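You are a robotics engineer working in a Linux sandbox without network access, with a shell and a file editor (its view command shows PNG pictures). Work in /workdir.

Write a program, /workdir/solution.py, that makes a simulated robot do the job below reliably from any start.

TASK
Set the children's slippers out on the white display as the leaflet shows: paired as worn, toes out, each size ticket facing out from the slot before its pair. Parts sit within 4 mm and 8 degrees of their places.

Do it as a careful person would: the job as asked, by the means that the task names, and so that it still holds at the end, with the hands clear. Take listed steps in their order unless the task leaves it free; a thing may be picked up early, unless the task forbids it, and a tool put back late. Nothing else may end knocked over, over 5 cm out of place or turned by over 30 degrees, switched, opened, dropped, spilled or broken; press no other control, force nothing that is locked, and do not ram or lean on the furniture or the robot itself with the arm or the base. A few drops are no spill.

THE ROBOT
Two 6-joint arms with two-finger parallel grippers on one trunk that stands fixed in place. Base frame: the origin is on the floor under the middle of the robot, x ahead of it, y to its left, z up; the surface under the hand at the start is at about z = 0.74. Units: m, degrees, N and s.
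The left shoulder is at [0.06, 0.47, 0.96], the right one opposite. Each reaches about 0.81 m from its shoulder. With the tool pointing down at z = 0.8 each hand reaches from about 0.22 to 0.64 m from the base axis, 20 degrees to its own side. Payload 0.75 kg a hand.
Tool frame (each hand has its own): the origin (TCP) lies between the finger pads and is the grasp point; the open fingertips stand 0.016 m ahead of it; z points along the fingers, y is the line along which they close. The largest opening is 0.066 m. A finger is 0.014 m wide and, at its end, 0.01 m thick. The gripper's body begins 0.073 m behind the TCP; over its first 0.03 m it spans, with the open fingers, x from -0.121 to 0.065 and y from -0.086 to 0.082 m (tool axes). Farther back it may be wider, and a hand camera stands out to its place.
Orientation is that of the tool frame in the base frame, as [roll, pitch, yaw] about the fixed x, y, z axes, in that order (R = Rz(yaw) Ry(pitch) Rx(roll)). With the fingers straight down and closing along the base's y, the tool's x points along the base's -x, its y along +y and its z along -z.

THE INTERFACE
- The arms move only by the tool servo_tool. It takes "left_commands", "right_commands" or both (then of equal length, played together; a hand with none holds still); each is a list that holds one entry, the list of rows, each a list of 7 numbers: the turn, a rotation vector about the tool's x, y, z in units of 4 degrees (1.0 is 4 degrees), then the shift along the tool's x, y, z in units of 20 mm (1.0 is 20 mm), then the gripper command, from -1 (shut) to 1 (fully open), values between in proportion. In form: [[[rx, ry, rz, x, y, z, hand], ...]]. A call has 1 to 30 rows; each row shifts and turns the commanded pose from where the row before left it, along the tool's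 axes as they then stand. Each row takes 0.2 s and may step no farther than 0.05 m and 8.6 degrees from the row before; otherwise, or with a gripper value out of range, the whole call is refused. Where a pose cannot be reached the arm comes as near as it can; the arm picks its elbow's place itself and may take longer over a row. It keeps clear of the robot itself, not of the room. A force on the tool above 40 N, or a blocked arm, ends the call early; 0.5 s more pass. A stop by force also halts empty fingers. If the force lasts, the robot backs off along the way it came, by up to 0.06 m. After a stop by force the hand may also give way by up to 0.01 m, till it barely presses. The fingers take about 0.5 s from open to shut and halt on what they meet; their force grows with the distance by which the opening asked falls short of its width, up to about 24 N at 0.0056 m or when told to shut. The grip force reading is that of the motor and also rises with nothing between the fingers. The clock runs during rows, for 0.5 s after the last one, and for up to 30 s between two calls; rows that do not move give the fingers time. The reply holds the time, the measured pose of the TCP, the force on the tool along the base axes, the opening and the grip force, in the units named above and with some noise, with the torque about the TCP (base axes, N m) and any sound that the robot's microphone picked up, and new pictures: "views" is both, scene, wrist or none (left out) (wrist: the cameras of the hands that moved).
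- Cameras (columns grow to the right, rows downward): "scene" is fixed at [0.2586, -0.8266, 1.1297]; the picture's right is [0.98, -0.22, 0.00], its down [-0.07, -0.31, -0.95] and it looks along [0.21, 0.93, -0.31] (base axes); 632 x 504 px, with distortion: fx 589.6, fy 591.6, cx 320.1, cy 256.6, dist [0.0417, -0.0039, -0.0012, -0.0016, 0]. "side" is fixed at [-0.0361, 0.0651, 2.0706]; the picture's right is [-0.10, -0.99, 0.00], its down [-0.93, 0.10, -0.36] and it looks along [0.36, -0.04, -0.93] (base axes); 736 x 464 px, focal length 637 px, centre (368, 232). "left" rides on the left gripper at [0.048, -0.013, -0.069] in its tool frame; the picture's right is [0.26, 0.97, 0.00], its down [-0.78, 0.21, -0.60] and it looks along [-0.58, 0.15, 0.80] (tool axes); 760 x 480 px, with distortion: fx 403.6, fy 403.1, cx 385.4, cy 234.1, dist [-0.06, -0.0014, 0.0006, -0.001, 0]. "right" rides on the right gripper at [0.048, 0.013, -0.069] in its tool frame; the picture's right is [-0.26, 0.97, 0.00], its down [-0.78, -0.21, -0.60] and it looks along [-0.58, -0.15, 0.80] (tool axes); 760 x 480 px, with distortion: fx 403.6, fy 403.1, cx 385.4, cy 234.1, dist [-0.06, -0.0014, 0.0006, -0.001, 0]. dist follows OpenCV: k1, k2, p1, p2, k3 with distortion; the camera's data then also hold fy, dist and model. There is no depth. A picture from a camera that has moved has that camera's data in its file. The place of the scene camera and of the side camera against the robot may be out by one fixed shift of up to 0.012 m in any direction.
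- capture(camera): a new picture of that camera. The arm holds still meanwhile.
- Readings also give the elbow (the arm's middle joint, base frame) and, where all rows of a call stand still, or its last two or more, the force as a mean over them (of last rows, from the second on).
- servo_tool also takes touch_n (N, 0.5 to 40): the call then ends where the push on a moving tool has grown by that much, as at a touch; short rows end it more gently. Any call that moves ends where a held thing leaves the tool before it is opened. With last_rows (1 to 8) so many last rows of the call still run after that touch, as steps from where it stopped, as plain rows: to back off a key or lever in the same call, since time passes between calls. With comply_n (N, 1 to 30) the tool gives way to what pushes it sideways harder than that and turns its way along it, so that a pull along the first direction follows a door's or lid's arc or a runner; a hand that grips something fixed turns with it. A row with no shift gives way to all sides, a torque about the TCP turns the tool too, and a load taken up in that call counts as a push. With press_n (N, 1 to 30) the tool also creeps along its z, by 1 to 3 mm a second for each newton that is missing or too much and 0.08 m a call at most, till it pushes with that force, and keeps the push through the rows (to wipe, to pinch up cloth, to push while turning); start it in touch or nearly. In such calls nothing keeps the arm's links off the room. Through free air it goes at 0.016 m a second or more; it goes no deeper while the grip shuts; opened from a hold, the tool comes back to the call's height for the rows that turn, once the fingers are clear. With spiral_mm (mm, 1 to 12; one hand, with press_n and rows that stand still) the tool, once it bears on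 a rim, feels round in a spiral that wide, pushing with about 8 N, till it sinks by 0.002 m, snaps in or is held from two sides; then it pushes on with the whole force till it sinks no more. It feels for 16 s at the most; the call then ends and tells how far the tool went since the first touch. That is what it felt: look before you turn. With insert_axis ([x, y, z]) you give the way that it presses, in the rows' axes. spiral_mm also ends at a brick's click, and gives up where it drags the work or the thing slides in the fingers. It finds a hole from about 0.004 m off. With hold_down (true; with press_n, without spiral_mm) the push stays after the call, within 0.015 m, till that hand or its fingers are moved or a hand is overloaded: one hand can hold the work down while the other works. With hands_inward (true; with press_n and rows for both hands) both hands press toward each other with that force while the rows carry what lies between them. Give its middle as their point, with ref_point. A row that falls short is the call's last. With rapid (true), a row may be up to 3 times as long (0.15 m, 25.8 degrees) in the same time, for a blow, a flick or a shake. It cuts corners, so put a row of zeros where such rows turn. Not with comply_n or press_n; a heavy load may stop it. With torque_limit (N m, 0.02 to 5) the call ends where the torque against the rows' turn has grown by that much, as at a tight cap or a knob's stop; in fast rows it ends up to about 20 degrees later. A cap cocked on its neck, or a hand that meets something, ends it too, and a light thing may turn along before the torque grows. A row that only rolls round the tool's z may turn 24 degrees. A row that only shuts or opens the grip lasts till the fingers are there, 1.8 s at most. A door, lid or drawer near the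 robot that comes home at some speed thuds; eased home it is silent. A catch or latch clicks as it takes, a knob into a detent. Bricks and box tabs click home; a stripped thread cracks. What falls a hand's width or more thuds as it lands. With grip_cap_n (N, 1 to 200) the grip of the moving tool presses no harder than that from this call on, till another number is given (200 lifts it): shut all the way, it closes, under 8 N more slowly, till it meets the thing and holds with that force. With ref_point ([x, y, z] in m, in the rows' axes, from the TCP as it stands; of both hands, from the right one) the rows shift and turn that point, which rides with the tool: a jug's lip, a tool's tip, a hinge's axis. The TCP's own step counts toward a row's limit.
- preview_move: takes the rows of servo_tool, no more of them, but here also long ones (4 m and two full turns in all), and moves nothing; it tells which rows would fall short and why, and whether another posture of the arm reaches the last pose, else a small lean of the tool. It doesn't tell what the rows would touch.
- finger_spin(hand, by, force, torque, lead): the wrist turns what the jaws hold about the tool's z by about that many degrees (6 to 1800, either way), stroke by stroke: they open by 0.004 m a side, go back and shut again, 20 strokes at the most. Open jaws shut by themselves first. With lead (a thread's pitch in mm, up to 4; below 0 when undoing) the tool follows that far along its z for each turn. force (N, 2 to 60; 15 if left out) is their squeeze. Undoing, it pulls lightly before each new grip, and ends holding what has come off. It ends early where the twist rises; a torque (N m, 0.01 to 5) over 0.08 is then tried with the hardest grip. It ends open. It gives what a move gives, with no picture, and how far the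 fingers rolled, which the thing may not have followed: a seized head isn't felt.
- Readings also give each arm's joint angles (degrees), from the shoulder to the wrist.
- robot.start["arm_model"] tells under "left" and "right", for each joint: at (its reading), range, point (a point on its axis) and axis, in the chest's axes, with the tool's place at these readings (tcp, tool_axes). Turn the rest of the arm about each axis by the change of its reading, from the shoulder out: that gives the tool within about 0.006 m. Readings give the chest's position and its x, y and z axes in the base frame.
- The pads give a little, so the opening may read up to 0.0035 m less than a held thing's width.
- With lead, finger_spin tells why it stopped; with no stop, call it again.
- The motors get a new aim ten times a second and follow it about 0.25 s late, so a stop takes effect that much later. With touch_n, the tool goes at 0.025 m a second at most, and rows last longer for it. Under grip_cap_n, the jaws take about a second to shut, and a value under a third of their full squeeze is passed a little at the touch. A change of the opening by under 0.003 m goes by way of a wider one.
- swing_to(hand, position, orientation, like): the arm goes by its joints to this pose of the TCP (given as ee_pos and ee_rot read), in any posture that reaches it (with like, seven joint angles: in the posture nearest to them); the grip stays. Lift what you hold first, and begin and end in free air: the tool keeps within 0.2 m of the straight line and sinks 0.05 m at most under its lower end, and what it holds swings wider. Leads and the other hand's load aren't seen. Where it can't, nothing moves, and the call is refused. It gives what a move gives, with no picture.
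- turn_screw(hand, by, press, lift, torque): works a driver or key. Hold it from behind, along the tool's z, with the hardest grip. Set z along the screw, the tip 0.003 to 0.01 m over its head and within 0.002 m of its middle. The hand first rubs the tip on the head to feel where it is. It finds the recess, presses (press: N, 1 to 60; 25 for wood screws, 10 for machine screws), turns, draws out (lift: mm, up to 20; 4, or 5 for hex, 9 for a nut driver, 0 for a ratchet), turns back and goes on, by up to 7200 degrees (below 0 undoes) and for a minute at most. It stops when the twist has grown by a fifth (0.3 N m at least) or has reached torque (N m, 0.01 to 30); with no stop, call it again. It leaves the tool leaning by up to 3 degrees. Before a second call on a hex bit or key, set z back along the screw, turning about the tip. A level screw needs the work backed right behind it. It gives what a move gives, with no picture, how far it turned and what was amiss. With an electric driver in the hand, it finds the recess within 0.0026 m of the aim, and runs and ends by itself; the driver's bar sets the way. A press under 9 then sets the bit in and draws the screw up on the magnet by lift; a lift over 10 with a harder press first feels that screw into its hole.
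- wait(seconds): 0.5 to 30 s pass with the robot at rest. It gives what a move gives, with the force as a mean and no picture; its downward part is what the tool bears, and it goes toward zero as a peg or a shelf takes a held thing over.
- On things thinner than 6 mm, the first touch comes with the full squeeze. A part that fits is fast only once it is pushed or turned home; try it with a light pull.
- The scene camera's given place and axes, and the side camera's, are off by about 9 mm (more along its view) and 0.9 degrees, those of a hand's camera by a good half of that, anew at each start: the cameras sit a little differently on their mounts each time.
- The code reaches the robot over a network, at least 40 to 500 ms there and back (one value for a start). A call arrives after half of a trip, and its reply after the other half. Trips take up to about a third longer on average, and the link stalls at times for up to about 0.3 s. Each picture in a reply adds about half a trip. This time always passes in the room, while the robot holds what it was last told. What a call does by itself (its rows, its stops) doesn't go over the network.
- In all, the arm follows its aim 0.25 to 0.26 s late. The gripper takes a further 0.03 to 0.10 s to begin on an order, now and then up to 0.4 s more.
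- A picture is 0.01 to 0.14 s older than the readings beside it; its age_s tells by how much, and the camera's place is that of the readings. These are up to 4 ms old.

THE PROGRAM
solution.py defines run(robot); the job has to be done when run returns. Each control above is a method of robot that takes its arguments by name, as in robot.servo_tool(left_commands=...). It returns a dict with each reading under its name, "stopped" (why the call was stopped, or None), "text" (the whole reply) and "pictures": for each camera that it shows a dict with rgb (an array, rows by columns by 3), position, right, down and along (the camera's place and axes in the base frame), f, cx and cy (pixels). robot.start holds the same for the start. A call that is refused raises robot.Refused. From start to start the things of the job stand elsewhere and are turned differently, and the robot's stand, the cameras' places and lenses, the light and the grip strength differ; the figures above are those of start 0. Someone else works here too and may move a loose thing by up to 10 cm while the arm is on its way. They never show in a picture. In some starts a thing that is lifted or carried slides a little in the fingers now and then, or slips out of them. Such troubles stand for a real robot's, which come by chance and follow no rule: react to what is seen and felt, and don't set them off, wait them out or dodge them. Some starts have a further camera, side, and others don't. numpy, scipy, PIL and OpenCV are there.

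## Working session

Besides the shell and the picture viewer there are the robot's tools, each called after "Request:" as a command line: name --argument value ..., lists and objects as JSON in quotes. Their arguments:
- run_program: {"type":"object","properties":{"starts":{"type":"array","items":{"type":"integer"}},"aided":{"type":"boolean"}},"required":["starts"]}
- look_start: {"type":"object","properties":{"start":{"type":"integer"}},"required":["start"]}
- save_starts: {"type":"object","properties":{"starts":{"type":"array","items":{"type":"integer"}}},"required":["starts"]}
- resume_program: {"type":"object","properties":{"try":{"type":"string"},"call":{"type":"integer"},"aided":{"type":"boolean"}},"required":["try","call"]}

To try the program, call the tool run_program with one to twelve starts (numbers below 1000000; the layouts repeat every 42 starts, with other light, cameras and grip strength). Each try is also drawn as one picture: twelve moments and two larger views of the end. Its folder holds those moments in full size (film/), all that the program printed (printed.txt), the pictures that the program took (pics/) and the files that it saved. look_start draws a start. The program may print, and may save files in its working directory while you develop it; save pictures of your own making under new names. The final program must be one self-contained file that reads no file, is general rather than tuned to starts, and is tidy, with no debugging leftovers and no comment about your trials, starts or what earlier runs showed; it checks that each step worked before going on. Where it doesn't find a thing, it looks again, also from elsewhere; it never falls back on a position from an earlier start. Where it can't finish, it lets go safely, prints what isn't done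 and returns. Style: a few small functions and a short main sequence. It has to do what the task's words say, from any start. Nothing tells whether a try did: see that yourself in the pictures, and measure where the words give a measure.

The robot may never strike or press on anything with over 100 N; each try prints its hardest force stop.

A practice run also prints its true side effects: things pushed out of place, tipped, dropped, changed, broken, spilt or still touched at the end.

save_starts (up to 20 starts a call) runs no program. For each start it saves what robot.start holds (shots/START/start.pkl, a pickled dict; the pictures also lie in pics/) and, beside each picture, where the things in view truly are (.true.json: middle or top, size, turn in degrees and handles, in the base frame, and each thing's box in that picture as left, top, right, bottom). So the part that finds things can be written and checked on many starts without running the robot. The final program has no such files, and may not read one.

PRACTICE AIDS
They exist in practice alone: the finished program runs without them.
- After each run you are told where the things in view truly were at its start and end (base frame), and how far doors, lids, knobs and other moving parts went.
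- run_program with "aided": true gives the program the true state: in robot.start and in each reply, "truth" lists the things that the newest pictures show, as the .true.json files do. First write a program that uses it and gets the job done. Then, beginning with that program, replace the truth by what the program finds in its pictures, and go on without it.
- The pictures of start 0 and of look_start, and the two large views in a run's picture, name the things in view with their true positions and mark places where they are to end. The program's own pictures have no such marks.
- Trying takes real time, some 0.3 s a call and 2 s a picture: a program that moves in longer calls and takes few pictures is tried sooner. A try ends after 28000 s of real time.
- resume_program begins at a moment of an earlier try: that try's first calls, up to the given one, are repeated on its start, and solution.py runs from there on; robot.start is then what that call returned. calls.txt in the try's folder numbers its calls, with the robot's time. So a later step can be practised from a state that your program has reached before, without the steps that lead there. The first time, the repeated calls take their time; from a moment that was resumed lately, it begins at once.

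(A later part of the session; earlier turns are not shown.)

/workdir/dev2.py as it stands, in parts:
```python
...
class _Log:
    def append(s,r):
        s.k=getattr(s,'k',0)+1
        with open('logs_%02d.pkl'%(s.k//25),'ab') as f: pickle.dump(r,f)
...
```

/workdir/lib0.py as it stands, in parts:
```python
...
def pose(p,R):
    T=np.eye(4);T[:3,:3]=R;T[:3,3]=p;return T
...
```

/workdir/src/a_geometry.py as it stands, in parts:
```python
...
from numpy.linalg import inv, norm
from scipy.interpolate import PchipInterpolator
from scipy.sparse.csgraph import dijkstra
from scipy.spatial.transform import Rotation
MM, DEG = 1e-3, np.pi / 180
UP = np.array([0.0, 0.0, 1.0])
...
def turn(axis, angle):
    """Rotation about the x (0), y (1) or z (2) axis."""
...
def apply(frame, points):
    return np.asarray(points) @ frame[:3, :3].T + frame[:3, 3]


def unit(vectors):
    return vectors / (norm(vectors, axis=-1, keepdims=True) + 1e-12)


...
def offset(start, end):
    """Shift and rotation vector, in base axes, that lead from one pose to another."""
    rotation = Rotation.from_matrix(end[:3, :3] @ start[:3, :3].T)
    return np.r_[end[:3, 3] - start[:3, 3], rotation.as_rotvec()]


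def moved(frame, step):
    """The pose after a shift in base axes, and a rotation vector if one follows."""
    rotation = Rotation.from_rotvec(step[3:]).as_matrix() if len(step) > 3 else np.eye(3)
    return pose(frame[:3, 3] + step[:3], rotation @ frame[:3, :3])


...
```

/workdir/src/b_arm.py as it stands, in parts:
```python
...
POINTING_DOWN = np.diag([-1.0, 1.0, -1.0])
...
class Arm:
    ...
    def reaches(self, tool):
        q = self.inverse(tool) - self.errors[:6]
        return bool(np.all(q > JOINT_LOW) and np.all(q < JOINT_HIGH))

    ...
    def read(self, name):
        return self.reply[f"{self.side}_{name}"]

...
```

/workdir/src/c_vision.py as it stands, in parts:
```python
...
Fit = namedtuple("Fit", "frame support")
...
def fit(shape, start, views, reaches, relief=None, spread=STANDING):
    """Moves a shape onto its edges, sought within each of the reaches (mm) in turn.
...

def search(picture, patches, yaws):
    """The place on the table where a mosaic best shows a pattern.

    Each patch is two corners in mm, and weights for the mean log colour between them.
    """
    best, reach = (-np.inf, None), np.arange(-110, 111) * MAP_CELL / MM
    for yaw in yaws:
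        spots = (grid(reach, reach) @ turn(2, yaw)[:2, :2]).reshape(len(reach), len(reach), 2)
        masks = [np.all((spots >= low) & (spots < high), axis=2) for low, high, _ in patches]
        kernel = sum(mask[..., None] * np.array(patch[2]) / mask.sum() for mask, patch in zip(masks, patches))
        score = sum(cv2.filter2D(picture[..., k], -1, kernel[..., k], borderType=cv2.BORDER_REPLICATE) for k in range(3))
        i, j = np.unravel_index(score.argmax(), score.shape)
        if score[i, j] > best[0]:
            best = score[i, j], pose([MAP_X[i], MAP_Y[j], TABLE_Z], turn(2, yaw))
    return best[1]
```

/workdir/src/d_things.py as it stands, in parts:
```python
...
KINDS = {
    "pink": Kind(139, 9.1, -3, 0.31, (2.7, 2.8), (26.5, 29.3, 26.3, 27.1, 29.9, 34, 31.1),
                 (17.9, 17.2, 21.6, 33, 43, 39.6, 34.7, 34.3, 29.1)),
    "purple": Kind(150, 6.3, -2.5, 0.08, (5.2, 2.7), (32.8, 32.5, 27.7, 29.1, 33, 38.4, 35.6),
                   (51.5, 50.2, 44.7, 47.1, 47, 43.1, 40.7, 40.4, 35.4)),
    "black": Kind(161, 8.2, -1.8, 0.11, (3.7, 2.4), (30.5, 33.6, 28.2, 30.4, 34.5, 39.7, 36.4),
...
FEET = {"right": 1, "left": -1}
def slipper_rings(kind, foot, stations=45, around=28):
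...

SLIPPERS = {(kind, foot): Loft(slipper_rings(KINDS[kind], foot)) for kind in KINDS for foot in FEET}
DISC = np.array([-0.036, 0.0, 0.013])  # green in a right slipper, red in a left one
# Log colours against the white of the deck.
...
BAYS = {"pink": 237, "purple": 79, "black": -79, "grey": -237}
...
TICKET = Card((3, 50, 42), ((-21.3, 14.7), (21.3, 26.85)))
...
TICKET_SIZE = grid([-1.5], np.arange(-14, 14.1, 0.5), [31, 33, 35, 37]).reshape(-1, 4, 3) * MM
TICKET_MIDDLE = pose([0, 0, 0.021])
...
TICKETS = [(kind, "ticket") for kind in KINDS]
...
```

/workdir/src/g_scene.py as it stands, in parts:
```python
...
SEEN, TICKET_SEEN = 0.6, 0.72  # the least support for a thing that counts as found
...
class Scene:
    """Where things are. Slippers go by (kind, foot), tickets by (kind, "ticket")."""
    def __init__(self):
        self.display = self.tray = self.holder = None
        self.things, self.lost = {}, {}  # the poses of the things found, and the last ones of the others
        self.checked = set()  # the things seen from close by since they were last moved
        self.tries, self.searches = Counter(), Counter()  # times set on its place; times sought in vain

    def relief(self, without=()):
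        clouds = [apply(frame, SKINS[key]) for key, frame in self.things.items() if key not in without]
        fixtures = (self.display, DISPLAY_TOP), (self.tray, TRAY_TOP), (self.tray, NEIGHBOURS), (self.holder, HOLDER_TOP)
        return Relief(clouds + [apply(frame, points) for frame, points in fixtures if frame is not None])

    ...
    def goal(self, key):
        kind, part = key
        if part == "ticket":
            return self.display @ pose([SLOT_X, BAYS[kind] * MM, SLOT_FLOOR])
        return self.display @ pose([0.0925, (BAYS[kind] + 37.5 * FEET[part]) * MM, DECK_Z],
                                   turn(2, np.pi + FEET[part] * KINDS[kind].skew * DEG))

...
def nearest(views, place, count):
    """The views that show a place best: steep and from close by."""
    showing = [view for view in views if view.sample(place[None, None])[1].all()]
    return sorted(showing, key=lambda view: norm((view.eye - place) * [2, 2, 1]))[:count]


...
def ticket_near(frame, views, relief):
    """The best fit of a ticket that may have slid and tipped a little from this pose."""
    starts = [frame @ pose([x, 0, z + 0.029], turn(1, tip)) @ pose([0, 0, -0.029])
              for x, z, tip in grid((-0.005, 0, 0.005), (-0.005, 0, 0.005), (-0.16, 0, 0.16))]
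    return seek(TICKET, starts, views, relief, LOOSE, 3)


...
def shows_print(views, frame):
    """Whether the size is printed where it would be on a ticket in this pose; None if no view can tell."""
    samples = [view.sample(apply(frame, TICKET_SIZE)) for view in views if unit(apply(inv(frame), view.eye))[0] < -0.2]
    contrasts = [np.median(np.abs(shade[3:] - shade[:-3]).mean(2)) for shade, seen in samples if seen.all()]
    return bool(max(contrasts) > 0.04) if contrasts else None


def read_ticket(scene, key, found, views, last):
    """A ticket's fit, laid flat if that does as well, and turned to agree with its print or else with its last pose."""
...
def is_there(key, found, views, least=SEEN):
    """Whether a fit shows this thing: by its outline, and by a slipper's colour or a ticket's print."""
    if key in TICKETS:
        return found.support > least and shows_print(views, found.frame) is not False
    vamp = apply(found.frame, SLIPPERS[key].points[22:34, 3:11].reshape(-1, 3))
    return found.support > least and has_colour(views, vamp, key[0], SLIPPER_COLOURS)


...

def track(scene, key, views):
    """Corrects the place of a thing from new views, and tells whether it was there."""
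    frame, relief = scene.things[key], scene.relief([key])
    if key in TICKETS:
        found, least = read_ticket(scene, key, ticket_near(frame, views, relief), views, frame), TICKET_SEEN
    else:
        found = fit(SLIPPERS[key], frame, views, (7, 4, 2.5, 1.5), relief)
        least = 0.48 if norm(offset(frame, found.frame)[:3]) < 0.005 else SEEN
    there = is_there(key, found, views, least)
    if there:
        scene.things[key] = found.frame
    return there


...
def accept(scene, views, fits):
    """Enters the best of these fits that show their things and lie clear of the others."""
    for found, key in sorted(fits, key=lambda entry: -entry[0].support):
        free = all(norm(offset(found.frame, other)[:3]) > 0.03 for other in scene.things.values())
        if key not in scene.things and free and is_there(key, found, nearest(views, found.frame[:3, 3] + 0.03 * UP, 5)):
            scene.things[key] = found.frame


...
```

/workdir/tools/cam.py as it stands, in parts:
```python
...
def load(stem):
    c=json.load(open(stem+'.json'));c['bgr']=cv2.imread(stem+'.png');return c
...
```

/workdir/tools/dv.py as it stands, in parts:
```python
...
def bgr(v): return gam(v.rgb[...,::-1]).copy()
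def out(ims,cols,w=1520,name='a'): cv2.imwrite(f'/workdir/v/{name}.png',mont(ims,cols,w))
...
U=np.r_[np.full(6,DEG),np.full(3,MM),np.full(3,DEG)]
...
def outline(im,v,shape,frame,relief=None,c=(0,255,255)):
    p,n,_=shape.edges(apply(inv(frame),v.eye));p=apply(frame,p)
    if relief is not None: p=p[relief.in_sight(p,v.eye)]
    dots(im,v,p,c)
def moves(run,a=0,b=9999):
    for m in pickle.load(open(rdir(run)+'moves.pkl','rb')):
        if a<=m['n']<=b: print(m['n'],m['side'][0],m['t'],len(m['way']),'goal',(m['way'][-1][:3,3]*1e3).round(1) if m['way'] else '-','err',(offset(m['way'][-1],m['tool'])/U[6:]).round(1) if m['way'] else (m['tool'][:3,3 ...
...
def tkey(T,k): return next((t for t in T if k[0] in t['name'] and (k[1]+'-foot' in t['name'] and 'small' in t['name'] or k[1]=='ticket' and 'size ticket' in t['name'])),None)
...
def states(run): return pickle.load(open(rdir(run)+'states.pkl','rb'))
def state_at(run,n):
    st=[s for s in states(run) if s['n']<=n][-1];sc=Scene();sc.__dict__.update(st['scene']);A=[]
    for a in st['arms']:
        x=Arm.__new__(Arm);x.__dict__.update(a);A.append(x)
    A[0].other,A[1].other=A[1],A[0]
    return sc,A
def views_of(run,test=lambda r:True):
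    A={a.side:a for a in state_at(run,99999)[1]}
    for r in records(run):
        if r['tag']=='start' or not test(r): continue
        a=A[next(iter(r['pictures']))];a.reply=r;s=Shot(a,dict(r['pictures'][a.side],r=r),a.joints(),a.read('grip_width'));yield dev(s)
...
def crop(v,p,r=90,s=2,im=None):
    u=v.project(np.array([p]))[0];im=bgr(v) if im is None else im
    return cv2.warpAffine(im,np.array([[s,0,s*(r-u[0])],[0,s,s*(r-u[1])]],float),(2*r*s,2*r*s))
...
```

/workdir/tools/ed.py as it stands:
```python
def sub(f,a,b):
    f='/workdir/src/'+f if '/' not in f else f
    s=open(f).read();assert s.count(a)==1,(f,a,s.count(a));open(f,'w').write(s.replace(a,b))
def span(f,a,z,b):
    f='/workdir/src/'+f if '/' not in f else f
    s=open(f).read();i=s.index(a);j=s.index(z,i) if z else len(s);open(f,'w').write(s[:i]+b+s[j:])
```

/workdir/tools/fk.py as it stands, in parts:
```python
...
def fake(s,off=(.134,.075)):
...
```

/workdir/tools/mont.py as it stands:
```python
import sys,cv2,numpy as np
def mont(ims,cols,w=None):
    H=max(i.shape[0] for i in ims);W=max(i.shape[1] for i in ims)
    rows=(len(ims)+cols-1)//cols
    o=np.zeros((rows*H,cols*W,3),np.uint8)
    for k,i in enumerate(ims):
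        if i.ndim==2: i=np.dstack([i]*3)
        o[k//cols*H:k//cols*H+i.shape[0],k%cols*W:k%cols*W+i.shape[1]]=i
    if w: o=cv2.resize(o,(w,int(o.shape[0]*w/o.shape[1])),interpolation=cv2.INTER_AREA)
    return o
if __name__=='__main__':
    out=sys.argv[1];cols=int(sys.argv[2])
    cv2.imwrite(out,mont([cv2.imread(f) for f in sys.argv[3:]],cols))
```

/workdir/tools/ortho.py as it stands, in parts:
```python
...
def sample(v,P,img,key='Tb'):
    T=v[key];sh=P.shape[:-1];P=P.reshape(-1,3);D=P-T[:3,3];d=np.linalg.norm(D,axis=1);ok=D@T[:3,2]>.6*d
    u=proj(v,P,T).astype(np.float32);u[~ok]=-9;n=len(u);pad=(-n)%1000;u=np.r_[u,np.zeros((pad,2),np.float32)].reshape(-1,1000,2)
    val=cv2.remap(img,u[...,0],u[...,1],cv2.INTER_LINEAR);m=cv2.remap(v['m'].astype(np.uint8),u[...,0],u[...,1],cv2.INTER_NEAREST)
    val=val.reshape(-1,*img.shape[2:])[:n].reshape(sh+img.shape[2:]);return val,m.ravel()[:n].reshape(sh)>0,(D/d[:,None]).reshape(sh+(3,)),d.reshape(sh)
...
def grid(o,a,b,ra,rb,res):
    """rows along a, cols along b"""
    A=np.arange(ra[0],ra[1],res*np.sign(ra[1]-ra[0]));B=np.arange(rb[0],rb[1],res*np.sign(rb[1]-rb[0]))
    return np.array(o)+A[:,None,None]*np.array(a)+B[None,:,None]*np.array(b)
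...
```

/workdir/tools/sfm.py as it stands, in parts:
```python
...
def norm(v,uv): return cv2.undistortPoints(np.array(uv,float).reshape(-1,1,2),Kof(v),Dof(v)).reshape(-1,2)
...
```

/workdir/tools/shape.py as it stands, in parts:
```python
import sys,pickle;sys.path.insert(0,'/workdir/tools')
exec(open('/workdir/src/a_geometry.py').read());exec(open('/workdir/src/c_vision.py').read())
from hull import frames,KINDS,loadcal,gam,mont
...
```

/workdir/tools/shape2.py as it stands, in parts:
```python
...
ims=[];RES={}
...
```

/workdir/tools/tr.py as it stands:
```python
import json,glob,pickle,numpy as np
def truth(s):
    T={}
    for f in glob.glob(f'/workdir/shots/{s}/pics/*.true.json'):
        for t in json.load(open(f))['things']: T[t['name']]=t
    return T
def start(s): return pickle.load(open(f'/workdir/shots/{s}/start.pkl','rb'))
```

```bash
cd /workdir && cat > /tmp/t4.py <<'E'
exec(open('/workdir/tools/fk.py').read())
from collections import defaultdict
REF={'red-dot baby slipper':(.36,.425),'yellow scent wick':(.41,-.6),'green scent jar':(.4,-.69)}
D=defaultdict(list);rough=np.load('/workdir/disp.npy')
for s in range(42):
    T=truth(s);d=None
    for n,p in REF.items():
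        if n in T: d=tuple(np.round((np.array(T[n]['centre'][:2])-p+[.513,.025]),3));break
    if d is None: d=('?',)+tuple(np.round(rough[s][:2]-[.095,0],2))
    D[d].append(s)
for d in sorted(D,key=str): print(d,D[d])
S,A=fake(0)
for d in sorted(k for k in D if k[0]!='?'):
    S.display=pose([*d,.74]);row=[]
    for kind in BAYS:
        g=S.goal((kind,'ticket'))
        for a in A:
            ps=[p for p in range(0,80,5) if (lambda t:a.reaches(t) and a.reaches(moved(t,.049*UP)))(g@pose([0, 0, 0.029], turn(1, -p * DEG) @ POINTING_DOWN) @ pose([-0.005, 0, -0.014]))]
            row.append('%s%s %s'%(kind[:2],a.side[0].upper(),'%d-%d'%(ps[0],ps[-1]) if ps else '-'))
    print(d,' | '.join(row))
E
python3 /tmp/t4.py; sed -n 73,90p runs/028_start21/notes.txt | cut -c1-150
```

```text
('?', np.float64(0.48), np.float64(0.07)) [18]
('?', np.float64(0.49), np.float64(0.06)) [37]
('?', np.float64(0.5), np.float64(0.07)) [0, 26]
('?', np.float64(0.5), np.float64(0.13)) [25]
('?', np.float64(0.51), np.float64(0.13)) [10]
('?', np.float64(0.52), np.float64(0.02)) [1]
('?', np.float64(0.52), np.float64(0.08)) [30]
(np.float64(0.513), np.float64(-0.025)) [6, 15, 23]
(np.float64(0.513), np.float64(0.025)) [5, 8, 19, 29, 31, 32]
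(np.float64(0.513), np.float64(0.075)) [2, 3, 4, 9, 11, 12, 13, 14, 16, 17, 22, 24, 28, 33, 34, 35, 38, 39]
(np.float64(0.513), np.float64(0.125)) [20, 41]
(np.float64(0.513), np.float64(0.175)) [40]
(np.float64(0.563), np.float64(0.075)) [27, 36]
(np.float64(0.563), np.float64(0.125)) [7, 21]
(np.float64(0.513), np.float64(-0.025)) piL 0-55 | piR - | puL 10-75 | puR - | blL - | blR 0-75 | grL - | grR 0-45
(np.float64(0.513), np.float64(0.025)) piL 0-45 | piR - | puL 0-75 | puR - | blL - | blR 10-75 | grL - | grR 0-55
(np.float64(0.513), np.float64(0.075)) piL 0-40 | piR - | puL 0-65 | puR - | blL 25-75 | blR 25-75 | grL - | grR 0-65
(np.float64(0.513), np.float64(0.125)) piL 0-25 | piR - | puL 0-55 | puR - | blL 10-75 | blR - | grL - | grR 0-75
(np.float64(0.513), np.float64(0.175)) piL 0-25 | piR - | puL 0-45 | puR - | blL 0-75 | blR - | grL - | grR 5-75
(np.float64(0.563), np.float64(0.075)) piL 0-40 | piR - | puL 0-65 | puR - | blL 45-65 | blR 40-70 | grL - | grR 0-65
(np.float64(0.563), np.float64(0.125)) piL 0-30 | piR - | puL 0-55 | puR - | blL 25-75 | blR - | grL - | grR 10-75
660 1272   found [0.496 0.304 0.744] tilt 90
666 1289   seen piT change [-0.6, 0.5, 0.1, -0.0, -0.0, -0.0]
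666 1289 carry piT left -75/0 [0.496 0.305 0.744] -> [0.446 0.335 0.744]
679 1308     gauge slip [1.1, -0.4, 0.3, 1.8, 0.5, -0.3] 
691 1327   seen piT change [-2.2, 1.1, 0.0, -0.0, 0.0, 0.3]
691 1327 carry piT left -45/0 [0.444 0.336 0.744] -> [0.534 0.243 0.743]
704 1352     gauge slip [0.7, -1.2, 0.5, -0.3, -0.5, 0.3] 
716 1371   seen puT change [0.8, -0.8, -1.5, -0.5, 0.9, -0.1] ERR [0.6, -0.9, -0.5, -1.0, 0.5, -0.3] True
722 1378   seen piT change [0.2, 1.4, 0.3, -0.4, -0.3, -0.3]
722 1378 carry piT left -25/0 [0.534 0.245 0.743] -> [0.558 0.361 0.742]
731 1392     gauge slip [0.4, 1.0, -0.4, -0.1, -0.8, 0.2] 
742 1402     gauge slip [-0.1, -0.0, -0.1, -0.0, 0.6, -0.1] mouth [1.1, 0.4, -10.2, 0.1, 0.3, -0.3] 
751 1413   seen piT change [0.7, 0.0, 0.1, -0.3, 1.8, 0.0] ERR [0.7, 0.0, 0.1, -0.3, 1.8, 0.0] True
757 1423   seen puT change [-1.0, 0.7, 1.5, 0.5, -0.5, -0.3] ERR [-0.4, -0.2, 1.0, -0.6, 0.0, -0.6] True
766 1448   seen blT change [-1.8, 0.2, 2.1, 0.3, -0.1, 0.9]
766 1448 carry blT right -45/0 [ 0.707 -0.317  0.745] -> [0.531 0.003 0.742]
776 1468     gauge slip [0.1, -0.0, -2.1, -0.7, -1.4, -0.6] 
790 1496   seen blT change [1.4, 1.0, 0.7, -0.2, 1.0, 0.0]
```

```bash
cd /workdir && cat > /tmp/t3.py <<'E'
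exec(open('/workdir/tools/dv.py').read())
run='028_start6';ims=[];key=('purple','ticket')
V=list(views_of(run,lambda r:976<=r['n']<=996 or 1106<=r['n']<=1121))
sc,A=state_at(run,975);f=sc.things[key]
for v in V:
    im=bgr(v);print(v.r['n'],v.tag,v.r['key'],v.side,(apply(inv(f),v.eye)*1e3).round(0),shows_print([v],f))
    outline(im,v,TICKET,f);ims.append(crop(v,(f@TICKET_MIDDLE)[:3,3],90,2,im))
vs=V[:2];rel=sc.relief([key]);fd=ticket_near(f,vs,rel);print(fd.support,offset(f,fd.frame)/U[6:]);fd=read_ticket(sc,key,fd,vs,f);print(fd.support,offset(f,fd.frame)/U[6:],shows_print(vs,fd.frame))
for v in vs+V[2:6]:
    sh,seen=v.sample(apply(f,TICKET_SIZE));print(np.median(np.abs(sh[3:]-sh[:-3]).mean(2)),seen.all())
out(ims,5,1500,'s6_c')
E
python3 /tmp/t3.py
```

```text
978 inspect ('purple', 'ticket') right [-51.  -0. 161.] True
982 inspect ('purple', 'ticket') left [-127.    6.  131.] True
986 look_for ('purple', 'ticket') left [-79.  86. 256.] True
989 look_for ('purple', 'ticket') left [-80.   5. 258.] True
992 look_for ('purple', 'ticket') left [-75. -20. 256.] True
996 look_for ('purple', 'ticket') right [-82. -76. 242.] True
1111 inspect ('purple', 'ticket') left [-48.  -6. 188.] True
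1114 inspect ('purple', 'ticket') left [-74.  -4. 175.] True
1117 inspect ('purple', 'ticket') left [-65.  -9. 188.] True
1121 inspect ('purple', 'ticket') left [-117.    5.  159.] True
0.7067125456060399 [  5.62   0.1    1.89   0.22 -13.    -0.52]
0.7067125456060399 [  5.62   0.1    1.89   0.22 -13.    -0.52] True
0.1277909 True
0.18547767 True
0.07869603 True
0.09944096 True
0.10607708 True
0.08532062 True
```

View /workdir/v/s6_c.png

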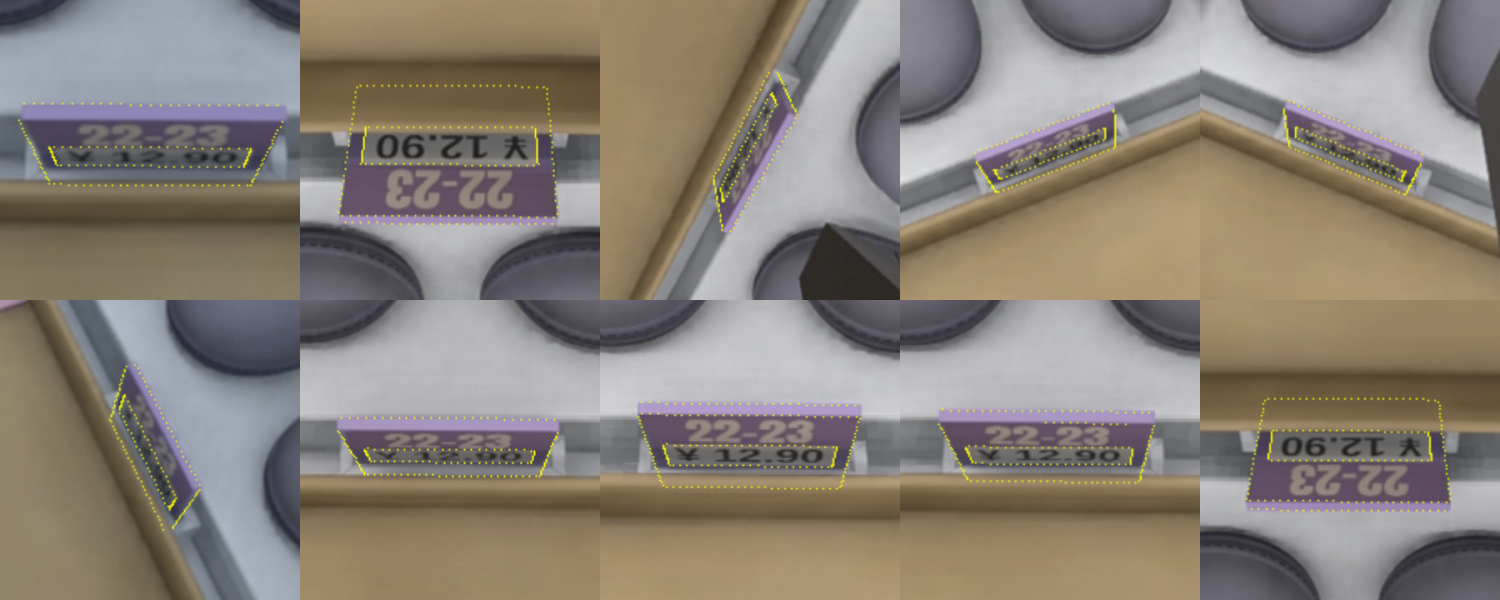

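```bash
cd /workdir && cat > tools/slipdata.py <<'E'
# per run: cached list of slipper inspections
exec(open('/workdir/tools/dv.py').read())
DISP={1:(.513,.025),18:(.513,.075),24:(.513,.075),21:(.563,.125),23:(.513,-.025),6:(.513,-.025)}
YAW={'pink':6,'purple':3,'black':3,'grey':2}
def true_err(t,key,d):
    s=FEET[key[1]];return np.array([(t['centre'][0]-d[0]-.0925)*1e3,(t['centre'][1]-d[1])*1e3-BAYS[key[0]]-37.5*s,t['yaw']+90+s*YAW[key[0]]])
def cases(run):
    V=list(views_of(run,lambda r:r['tag']=='survey' or r['tag']=='inspect' and r['key'] in SLIPPERS));survey=[v for v in V if v.tag=='survey'];S=states(run);out=[]
    for a,b in zip(S,S[1:]+[None]):
        vs=[v for v in V if v.tag=='inspect' and v.r['n']>a['n'] and (b is None or v.r['n']<=b['n'])]
        if not vs: continue
        sc=Scene();sc.__dict__.update(a['scene']);key=vs[0].r['key'];t=tkey(vs[0].r['truth'],key)
        out.append((sc,key,vs,t))
    sc=Scene();sc.__dict__.update(S[0]['scene'])
    return sc,survey,out
E
cat > /tmp/t5.py <<'E'
exec(open('/workdir/tools/slipdata.py').read())
def vamp(key):
    r=slipper_rings(KINDS[key[0]],key[1],120,100)
    return r[56:94,12:38]
VAMPS={k:vamp(k) for k in SLIPPERS}
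from scipy.interpolate import griddata
def vamp2(key):
    top=slipper_rings(KINDS[key[0]],key[1],120,100)[:,:50].reshape(-1,3);xs=np.arange(-6,.36*KINDS[key[0]].length,1.)*MM;c=grid(xs,np.arange(-20,21)*MM)
    return np.c_[c,griddata(top[:,:2],top[:,2],c)].reshape(len(xs),-1,3)
VAMPS={k:vamp2(k) for k in SLIPPERS}
def pattern(key,frame,views):
    total=count=0
    for view in views:
        shade,seen=view.sample(apply(frame,VAMPS[key]));w=seen.astype(np.float32)
        bl=lambda s:cv2.GaussianBlur(shade*w[...,None],(0,0),s)/(cv2.GaussianBlur(w,(0,0),s)[...,None]+1e-3)
        total=total+(bl(.8)-bl(4))*w[...,None];count=count+w[...,None]
    return total/np.maximum(count,1)
def likeness(p,q): return np.sum(p*q)/(norm(p)*norm(q)+1e-9)
def align_tex(key,frame,views,portrait):
    c=pose([.022,0,0]);sco=lambda f:likeness(portrait,pattern(key,f,views))
    frame=max((frame@pose([x,y,0]) for x,y in grid(*[np.arange(-4,5)*.0025]*2)),key=sco)
    for step in (1.5,1.5,1,1,.6,.6,.3,.3):
        frame=max((frame@c@pose([x*MM,y*MM,0],turn(2,2*DEG*a))@inv(c) for x,y,a in step*grid(*[(-1,0,1)]*3)),key=sco)
    return Fit(frame,sco(frame))
if __name__=='__main__':
  for s in map(int,sys.argv[1:]):
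    run='028_start%d'%s;sc0,survey,C=cases(run);res=[]
    P={k:pattern(k,sc0.things[k],nearest(survey,sc0.things[k][:3,3]+.03*UP,5)) for k in SLIPPERS};P2={}
    for sc,key,vs,t in C:
        f=sc.things[key];rel=sc.relief([key]);g=sc.goal(key);o=fit(SLIPPERS[key],f,vs,(7,4,2.5,1.5),rel)
        if norm(offset(g,f)[:3])>.02 or t is None:
            if key not in P2: P2[key]=pattern(key,o.frame,vs)
            continue
        te=true_err(t,key,DISP[s])
        if norm(te[:2])>15: continue
        t0=time.time();x=align_tex(key,f,vs,P[key]);t1=time.time();y=align_tex(key,f,vs,P2[key]);xo=fit(SLIPPERS[key],x.frame,vs,(2.5,1.5),rel)
        E=lambda fr:np.r_[(sc.display[:3,:3].T@offset(g,fr)[:3])[:2]*1e3,offset(g,fr)[5]/DEG]-te
        res.append(dict(s=s,key=key,n=vs[0].r['n'],te=te,nv=len(vs),O=E(o.frame),T=E(x.frame),T2=E(y.frame),TO=E(xo.frame),so=o.support,st=x.support,st2=y.support,t=t1-t0))
    pickle.dump(res,open('/tmp/res%d.pkl'%s,'wb'))
E
cat > /tmp/t6.py <<'E'
import pickle,glob,numpy as np
np.set_printoptions(precision=1,suppress=True,linewidth=170)
R=sum((pickle.load(open(f,'rb')) for f in glob.glob('/tmp/res*.pkl')),[]);print(len(R),'time',np.mean([r['t'] for r in R]))
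for kind in ('pink','purple','black','grey'):
    rs=[r for r in R if r['key'][0]==kind];print(kind,len(rs),{k:np.percentile([r[k] for r in rs],[0,10,50]).round(2).tolist() for k in rs[0] if k.startswith('s') and k!='s'})
    for m in [k for k in rs[0] if k[0] in 'OT']:
        E=np.array([r[m]*[1,1 if r['key'][1]=='right' else -1,1 if r['key'][1]=='right' else -1] for r in rs]);print('   ',m.ljust(3),'mean',E.mean(0),'sd',E.std(0),'max',np.abs(E).max(0))
E
export OMP_NUM_THREADS=1 OPENBLAS_NUM_THREADS=1; time (python3 /tmp/t5.py 1 18 6 & python3 /tmp/t5.py 24 21 23; wait); python3 /tmp/t6.py
```

```text
163 time 0.42123091732797446
pink 30 {'so': [0.74, 0.75, 0.77], 'st': [0.79, 0.82, 0.88], 'st2': [0.91, 0.92, 0.95]}
    O   mean [ 0.1  0.7 -0.4] sd [0.4 0.5 0.3] max [0.9 1.3 0.9]
    T   mean [ 0.7  0.8 -0.8] sd [0.6 0.7 0.9] max [1.6 2.2 2.6]
    T2  mean [ 0.6  0.9 -0.2] sd [0.5 0.5 0.4] max [1.5 1.9 1.2]
    TO  mean [ 0.2  0.7 -0.5] sd [0.4 0.5 0.5] max [1.  1.6 1.6]
purple 47 {'so': [0.69, 0.71, 0.74], 'st': [0.86, 0.92, 0.96], 'st2': [0.96, 0.96, 0.97]}
    O   mean [0.5 0.2 0.3] sd [0.3 0.5 0.3] max [1.4 1.5 0.7]
    T   mean [0.2 0.8 0.8] sd [0.3 0.5 0.6] max [0.8 1.8 1.8]
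    T2  mean [ 0.3 -0.   0.1] sd [0.4 0.6 0.4] max [1.1 1.7 0.8]
    TO  mean [0.4 0.2 0.3] sd [0.3 0.5 0.3] max [1.3 1.5 0.9]
black 46 {'so': [0.47, 0.72, 0.79], 'st': [0.9, 0.9, 0.94], 'st2': [0.94, 0.96, 0.98]}
    O   mean [ 1.   0.1 -0.1] sd [1.5 0.4 0.3] max [10.7  1.2  0.8]
    T   mean [0.5 0.5 0.1] sd [0.5 0.6 0.4] max [2.1 1.8 1.2]
    T2  mean [0.8 0.  0.1] sd [0.6 0.5 0.3] max [1.6 1.2 0.6]
    TO  mean [0.7 0.2 0.1] sd [0.4 0.4 0.4] max [1.5 1.1 1.2]
grey 40 {'so': [0.53, 0.57, 0.62], 'st': [0.9, 0.91, 0.95], 'st2': [0.89, 0.94, 0.97]}
    O   mean [-0.7  0.7 -0.3] sd [2.  1.1 1.7] max [7.8 3.4 7. ]
    T   mean [ 0.7  0.1 -0.4] sd [0.7 0.6 0.5] max [1.9 1.2 1.2]
    T2  mean [ 0.6  0.  -0.2] sd [0.7 0.5 0.5] max [2.2 1.3 1.2]
    TO  mean [ 0.5  0.  -0.2] sd [0.5 0.6 0.4] max [1.5 1.3 1.1]
real	1m33.863s
user	2m35.186s
sys	0m19.195s
```

```bash
cd /workdir && cat > /tmp/e1.py <<'E'
exec(open('/workdir/tools/ed.py').read())
sub('a_geometry.py','from scipy.interpolate import PchipInterpolator\n','from scipy.interpolate import PchipInterpolator, griddata\n')
sub('d_things.py','''SLIPPERS = {(kind, foot)''','''def vamp_points(kind, foot):
    """A table of points, 1 mm apart, on the front of a slipper's upper."""
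    top = slipper_rings(kind, foot, 120, 100)[:, :50].reshape(-1, 3)
    cells = grid(np.arange(-6, 0.36 * kind.length), np.arange(-20, 21)) * MM
    return np.c_[cells, griddata(top[:, :2], top[:, 2], cells)].reshape(-1, 41, 3)


SLIPPERS = {(kind, foot)''')
sub('d_things.py','''DISC = np.array''','''VAMPS = {(kind, foot): vamp_points(KINDS[kind], foot) for kind, foot in SLIPPERS}
DISC = np.array''')
sub('g_scene.py','''        self.checked = set()''','''        self.patterns = {}  # what each slipper's upper looked like when it was first found
        self.checked = set()''')
sub('g_scene.py','''def track(scene, key, views):
    """Corrects the place of a thing from new views, and tells whether it was there."""
    frame, relief = scene.things[key], scene.relief([key])
    if key in TICKETS:
        found, least = read_ticket(scene, key, ticket_near(frame, views, relief), views, frame), TICKET_SEEN
    else:
        found = fit(SLIPPERS[key], frame, views, (7, 4, 2.5, 1.5), relief)
        least = 0.48 if norm(offset(frame, found.frame)[:3]) < 0.005 else SEEN
    there''','''def pattern(key, frame, views):
    """The fine markings that the views show on the upper of a slipper in this pose, scaled to a norm of one."""
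    total = 0
    for shade, seen in (view.sample(apply(frame, VAMPS[key])) for view in views):
        layers = np.dstack([shade, np.ones_like(seen)]) * seen[..., None]
        fine, coarse = (cv2.GaussianBlur(layers, (0, 0), blur) for blur in (0.8, 4))
        total = total + (fine[..., :3] / (fine[..., 3:] + 1e-3) - coarse[..., :3] / (coarse[..., 3:] + 1e-3)) * seen[..., None]
    return unit(total.ravel())


def match_pattern(scene, key, views):
    """The pose, near its last one, in which a slipper shows its known markings best."""
    def likeness(frame):
        return scene.patterns[key] @ pattern(key, frame, views)

    middle = pose([0.022, 0, 0])
    best = max((scene.things[key] @ pose(shift * MM) for shift in 2.5 * grid(range(-5, 6), range(-4, 5), [0])), key=likeness)
    for step in (1.5, 1.5, 1.5, 1, 1, 0.6, 0.6, 0.3):
        best = max((best @ middle @ pose([x * MM, y * MM, 0], turn(2, 2 * yaw * DEG)) @ inv(middle)
                    for x, y, yaw in step * grid(*[(-1, 0, 1)] * 3)), key=likeness)
    return Fit(best, likeness(best))


def track(scene, key, views):
    """Corrects the place of a thing from new views, and tells whether it was there."""
    frame, relief = scene.things[key], scene.relief([key])
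    if key in TICKETS:
        found, least = read_ticket(scene, key, ticket_near(frame, views, relief), views, frame), TICKET_SEEN
    elif (marked := match_pattern(scene, key, views)).support > SEEN:
        found, least = fit(SLIPPERS[key], marked.frame, views, (2.5, 1.5), relief), 0.4
    else:
        found, least = fit(SLIPPERS[key], frame, views, (7, 4, 2.5, 1.5), relief), SEEN
    there''')
sub('g_scene.py','''        if key not in scene.things and free and is_there(key, found, nearest(views, found.frame[:3, 3] + 0.03 * UP, 5)):
            scene.things[key] = found.frame
''','''        near = nearest(views, found.frame[:3, 3] + 0.03 * UP, 5)
        if key not in scene.things and free and is_there(key, found, near):
            scene.things[key] = found.frame
            if key in SLIPPERS:
                scene.patterns.setdefault(key, pattern(key, found.frame, near))
''')
sub('g_scene.py','''    vamp = apply(found.frame, SLIPPERS[key].points[22:34, 3:11].reshape(-1, 3))
''','''    vamp = apply(found.frame, SLIPPERS[key].points[22:34, 3:11].reshape(-1, 3))
''')
sub('c_vision.py','''def search(picture, patches, yaws):''','''def search(picture, patches, yaws):''')
E
python3 /tmp/e1.py; python3 --version; cat > /tmp/t3.py <<'E'
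exec(open('/workdir/tools/dv.py').read())
ims=[]
for v in views_of('028_start21',lambda r:545<=r['n']<=735 and (r['tag']=='gauge_ticket' or r['n'] in(550,569,585,616,644,666))):
    t=tkey(v.r['truth'] or [],('pink','ticket'));tr=next((t for t in v.r['truth'] if 'tray' in t['name']),None);print(v.r['n'],v.tag,t and (t['centre'],t['yaw'],t['tilt']),tr and (tr['centre'],tr['yaw']));ims.append(bgr(v))
out(ims[:12],3,1500,'s21_a');moves('028_start21',551,566);moves('028_start21',617,636)
E
python3 /tmp/t3.py | cut -c1-200
```

```text
Python 3.13.15
550 inspect ([0.534, 0.005, 0.765], -90.0, 9) ([0.443, 0.065, 0.753], -90.0)
585 inspect ([0.477, 0.363, 0.745], -89.0, 90) ([0.443, 0.067, 0.753], -90.0)
599 gauge_ticket ([0.437, 0.314, 0.786], 180.0, 90) ([0.444, 0.068, 0.753], -90.0)
616 inspect ([0.442, 0.313, 0.745], 180.0, 90) ([0.443, 0.068, 0.753], -90.0)
629 gauge_ticket ([0.529, 0.314, 0.81], -90.0, 7) ([0.444, 0.068, 0.753], -90.0)
666 inspect ([0.514, 0.304, 0.745], -90.0, 90) ([0.444, 0.068, 0.753], -90.0)
679 gauge_ticket ([0.438, 0.313, 0.789], 180.0, 91) ([0.444, 0.068, 0.753], -90.0)
704 gauge_ticket ([0.529, 0.242, 0.81], -90.0, 7) ([0.442, 0.068, 0.753], -90.0)
731 gauge_ticket ([0.555, 0.36, 0.812], -90.0, 1) None
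552 l 1077.4 25 goal [531.3   4.3 841.5] err [-0.  -1.4  0.  -0.3  0.4 -0.3] lead [0. 0. 0. 0. 0. 0.] F [0.5, -1.8, 3.4] 0.0611 
553 l 1078.4 2 goal [531.3   4.3 818.5] err [ 0.2 -0.4 -0.2 -0.1  0.4  0.1] lead [0. 0. 0. 0. 0. 0.] F [0.3, 0.4, 1.6] 0.0611 
554 l 1079.5 2 goal [531.3   4.3 801.5] err [ 0.1 -0.1  0.4 -0.3  0.1 -0.2] lead [-0.1 -0.4  0.8  0.4 -0.5 -0.3] F [1.9, -0.9, 2.0] 0.0611 
555 l 1080.7 2 goal [531.3   4.2 786.5] err [ 0.   2.6 -4.3  0.5  0.2  0.2] lead [-0.1 -0.2  0.5  0.6 -0.2 -0.4] F [-9.3, 11.5, 3.7] 0.0608 
556 l 1081.5 1 goal [531.3   4.2 786.5] err [ 1.2  0.4 -4.1 -0.  -0.1 -0. ] lead [-0.2 -0.2  0.5  0.7 -0.6 -0.4] F [2.4, -3.4, 2.2] 0.0609 
557 l 1082.3 1 goal [531.3   4.2 786.5] err [ 1.2  0.3 -4.3 -0.  -0.1 -0. ] lead [-0.3 -0.2  0.5  0.6 -0.5 -0.4] F [2.5, -2.3, 1.9] 0.0609 
558 l 1083.2 1 goal [531.3   4.2 786.5] err [ 1.3  0.3 -4.6  0.  -0.3  0.1] lead [-0.3 -0.2  0.5  0.6 -0.4 -0.4] F [-2.0, 3.0, 2.3] 0.0609 
559 l 1084.0 1 goal [531.3   4.2 786.5] err [ 1.   0.2 -4.6  0.1 -0.3  0.2] lead [-0.4 -0.2  0.5  0.5 -0.2 -0.4] F [8.6, -9.1, 1.8] 0.061 
560 l 1085.5 0 goal - err [528.9   5.4 781.2] lead [-0.4 -0.2  0.5  0.5 -0.2 -0.4] F [-9.4, 11.5, 2.0] 0.049 
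561 l 1088.6 11 goal [474.5   4.8 835.5] err [-0.7 -0.5 -1.1  0.   0.5 -0. ] lead [0. 0. 0. 0. 0. 0.] F [8.5, -11.5, -4.4] 0.049 
562 l 1092.4 15 goal [478.2 362.  835.6] err [ 2.4 -1.8  1.4 -0.1  0.2 -0.2] lead [0. 0. 0. 0. 0. 0.] F [4.8, -3.3, -3.9] 0.049 
563 l 1093.4 0 goal - err [480.5 360.1 837. ] lead [0. 0. 0. 0. 0. 0.] F [5.3, -2.0, -2.4] 0.049 
564 l 1096.6 8 goal [478.2 362.  778.4] err [ 2.   1.1  1.9  0.1 -0.1  0.1] lead [0. 0. 0. 0. 0. 0.] F [-3.3, 1.5, 5.4] 0.049 
565 l 1097.8 0 goal - err [480.2 363.  779.2] lead [0. 0. 0. 0. 0. 0.] F [-2.2, 0.3, 2.8] 0.0581 
566 l 1099.5 5 goal [478.2 362.1 833.4] err [ 0.8  0.7 -0.9  0.3  0.7 -0.3] lead [0. 0. 0. 0. 0. 0.] F [0.8, -0.5, -3.1] 0.0581 
617 l 1201.6 18 goal [445.2 304.5 815.8] err [-0.1 -0.6 -0.7 -0.1  0.1 -0.1] lead [0. 0. 0. 0. 0. 0.] F [-6.8, 4.4, 1.5] 0.0611 
618 l 1202.6 2 goal [445.2 304.5 792.8] err [ 0.7 -1.5 -0.9 -0.2 -0.1 -0.1] lead [0. 0. 0. 0. 0. 0.] F [-6.0, 4.1, 3.2] 0.0611 
619 l 1203.7 2 goal [445.2 304.5 775.8] err [ 0.3 -0.8 -0.2 -0.2  0.  -0.3] lead [ 0.  -0.1  0.2  0.1  0.1 -0. ] F [-5.5, 3.6, 2.1] 0.0611 
620 l 1204.9 2 goal [445.2 304.5 760.8] err [ 0.6 -0.6 -0.6  0.1 -0.   0.1] lead [ 0.1 -0.1  0.2  0.1  0.3 -0.1] F [-5.9, 3.9, 3.0] 0.0611 
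621 l 1206.5 3 goal [445.2 304.5 753.8] err [ 1.2 -1.4  4.8  0.2  0.2 -0.3] lead [ 0.1 -0.1  0.2  0.1  0.3 -0.1] F [-1.8, 0.9, 2.8] 0.0612 stopped in row 3 (left hand): the force on the tool changed 
622 l 1207.9 0 goal - err [446.4 303.4 758.7] lead [ 0.1 -0.1  0.2  0.1  0.3 -0.1] F [-2.8, 0.2, 1.4] 0.0487 
623 l 1209.2 3 goal [446.5 303.1 783.6] err [-3.   3.4 -5.4  0.3 -0.1  0.4] lead [ 0.1 -0.1  0.2  0.1  0.3 -0.1] F [6.6, -4.5, -6.0] 0.0487 
626 l 1218.3 35 goal [474.  333.5 830.7] err [ 0.7 -2.2  1.  -0.1 -0.1  0. ] lead [0. 0. 0. 0. 0. 0.] F [6.5, -3.0, -4.1] 0.0487 
627 l 1219.1 1 goal [473.8 313.4 830.7] err [-0.2 -0.3  0.8 -0.2 -0.1 -0. ] lead [0. 0. 0. 0. 0. 0.] F [-4.6, 2.7, 0.6] 0.0487 
628 l 1221.1 7 goal [518.  313.  819.9] err [ 0.6  0.1 -0.3 -0.3  0.2 -0.1] lead [0. 0. 0. 0. 0. 0.] F [1.5, -0.8, 0.8] 0.0487 
630 l 1222.8 2 goal [518.9 315.  818.8] err [ 0.2  2.3 -2.4  0.8 -0.  -0.8] lead [0. 0. 0. 0. 0. 0.] F [-5.4, 2.1, 1.4] 0.0487 
631 l 1223.9 2 goal [521.6 315.  805.1] err [ 1.  -0.3  1.2 -0.6 -0.1  0.7] lead [-0.1 -0.2 -0.  -0.5  0.1 -0.4] F [-4.8, 0.9, 2.4] 0.0487 
632 l 1224.7 1 goal [523.2 315.  797.2] err [ 0.7 -0.7  0.8 -0.1 -0.   0.1] lead [-0.2 -0.2  0.  -0.1  0.1 -0.3] F [-4.9, 2.9, 0.9] 0.0487 
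633 l 1225.5 1 goal [523.2 315.  797.2] err [ 1.  -0.5  0.3  0.  -0.   0.1] lead [-0.3 -0.2  0.  -0.1  0.2 -0.3] F [-5.5, 1.7, 2.1] 0.0487 
634 l 1226.4 1 goal [523.2 315.  797.2] err [ 0.9 -1.3  0.5 -0.  -0.   0.1] lead [-0.4 -0.2  0.  -0.1  0.3 -0.3] F [-3.1, 1.2, 1.2] 0.0487 
635 l 1227.2 1 goal [523.2 315.  797.2] err [ 0.6 -2.5  0.5 -0.  -0.1  0.2] lead [-0.5 -0.2  0.  -0.1  0.4 -0.3] F [-2.4, 0.8, 2.0] 0.0487 
636 l 1228.0 1 goal [523.2 315.  797.2] err [ 0.6 -2.5  0.4 -0.  -0.1  0.2] lead [-0.6 -0.2  0.  -0.1  0.5 -0.3] F [-2.5, 0.6, 2.7] 0.0487 
```

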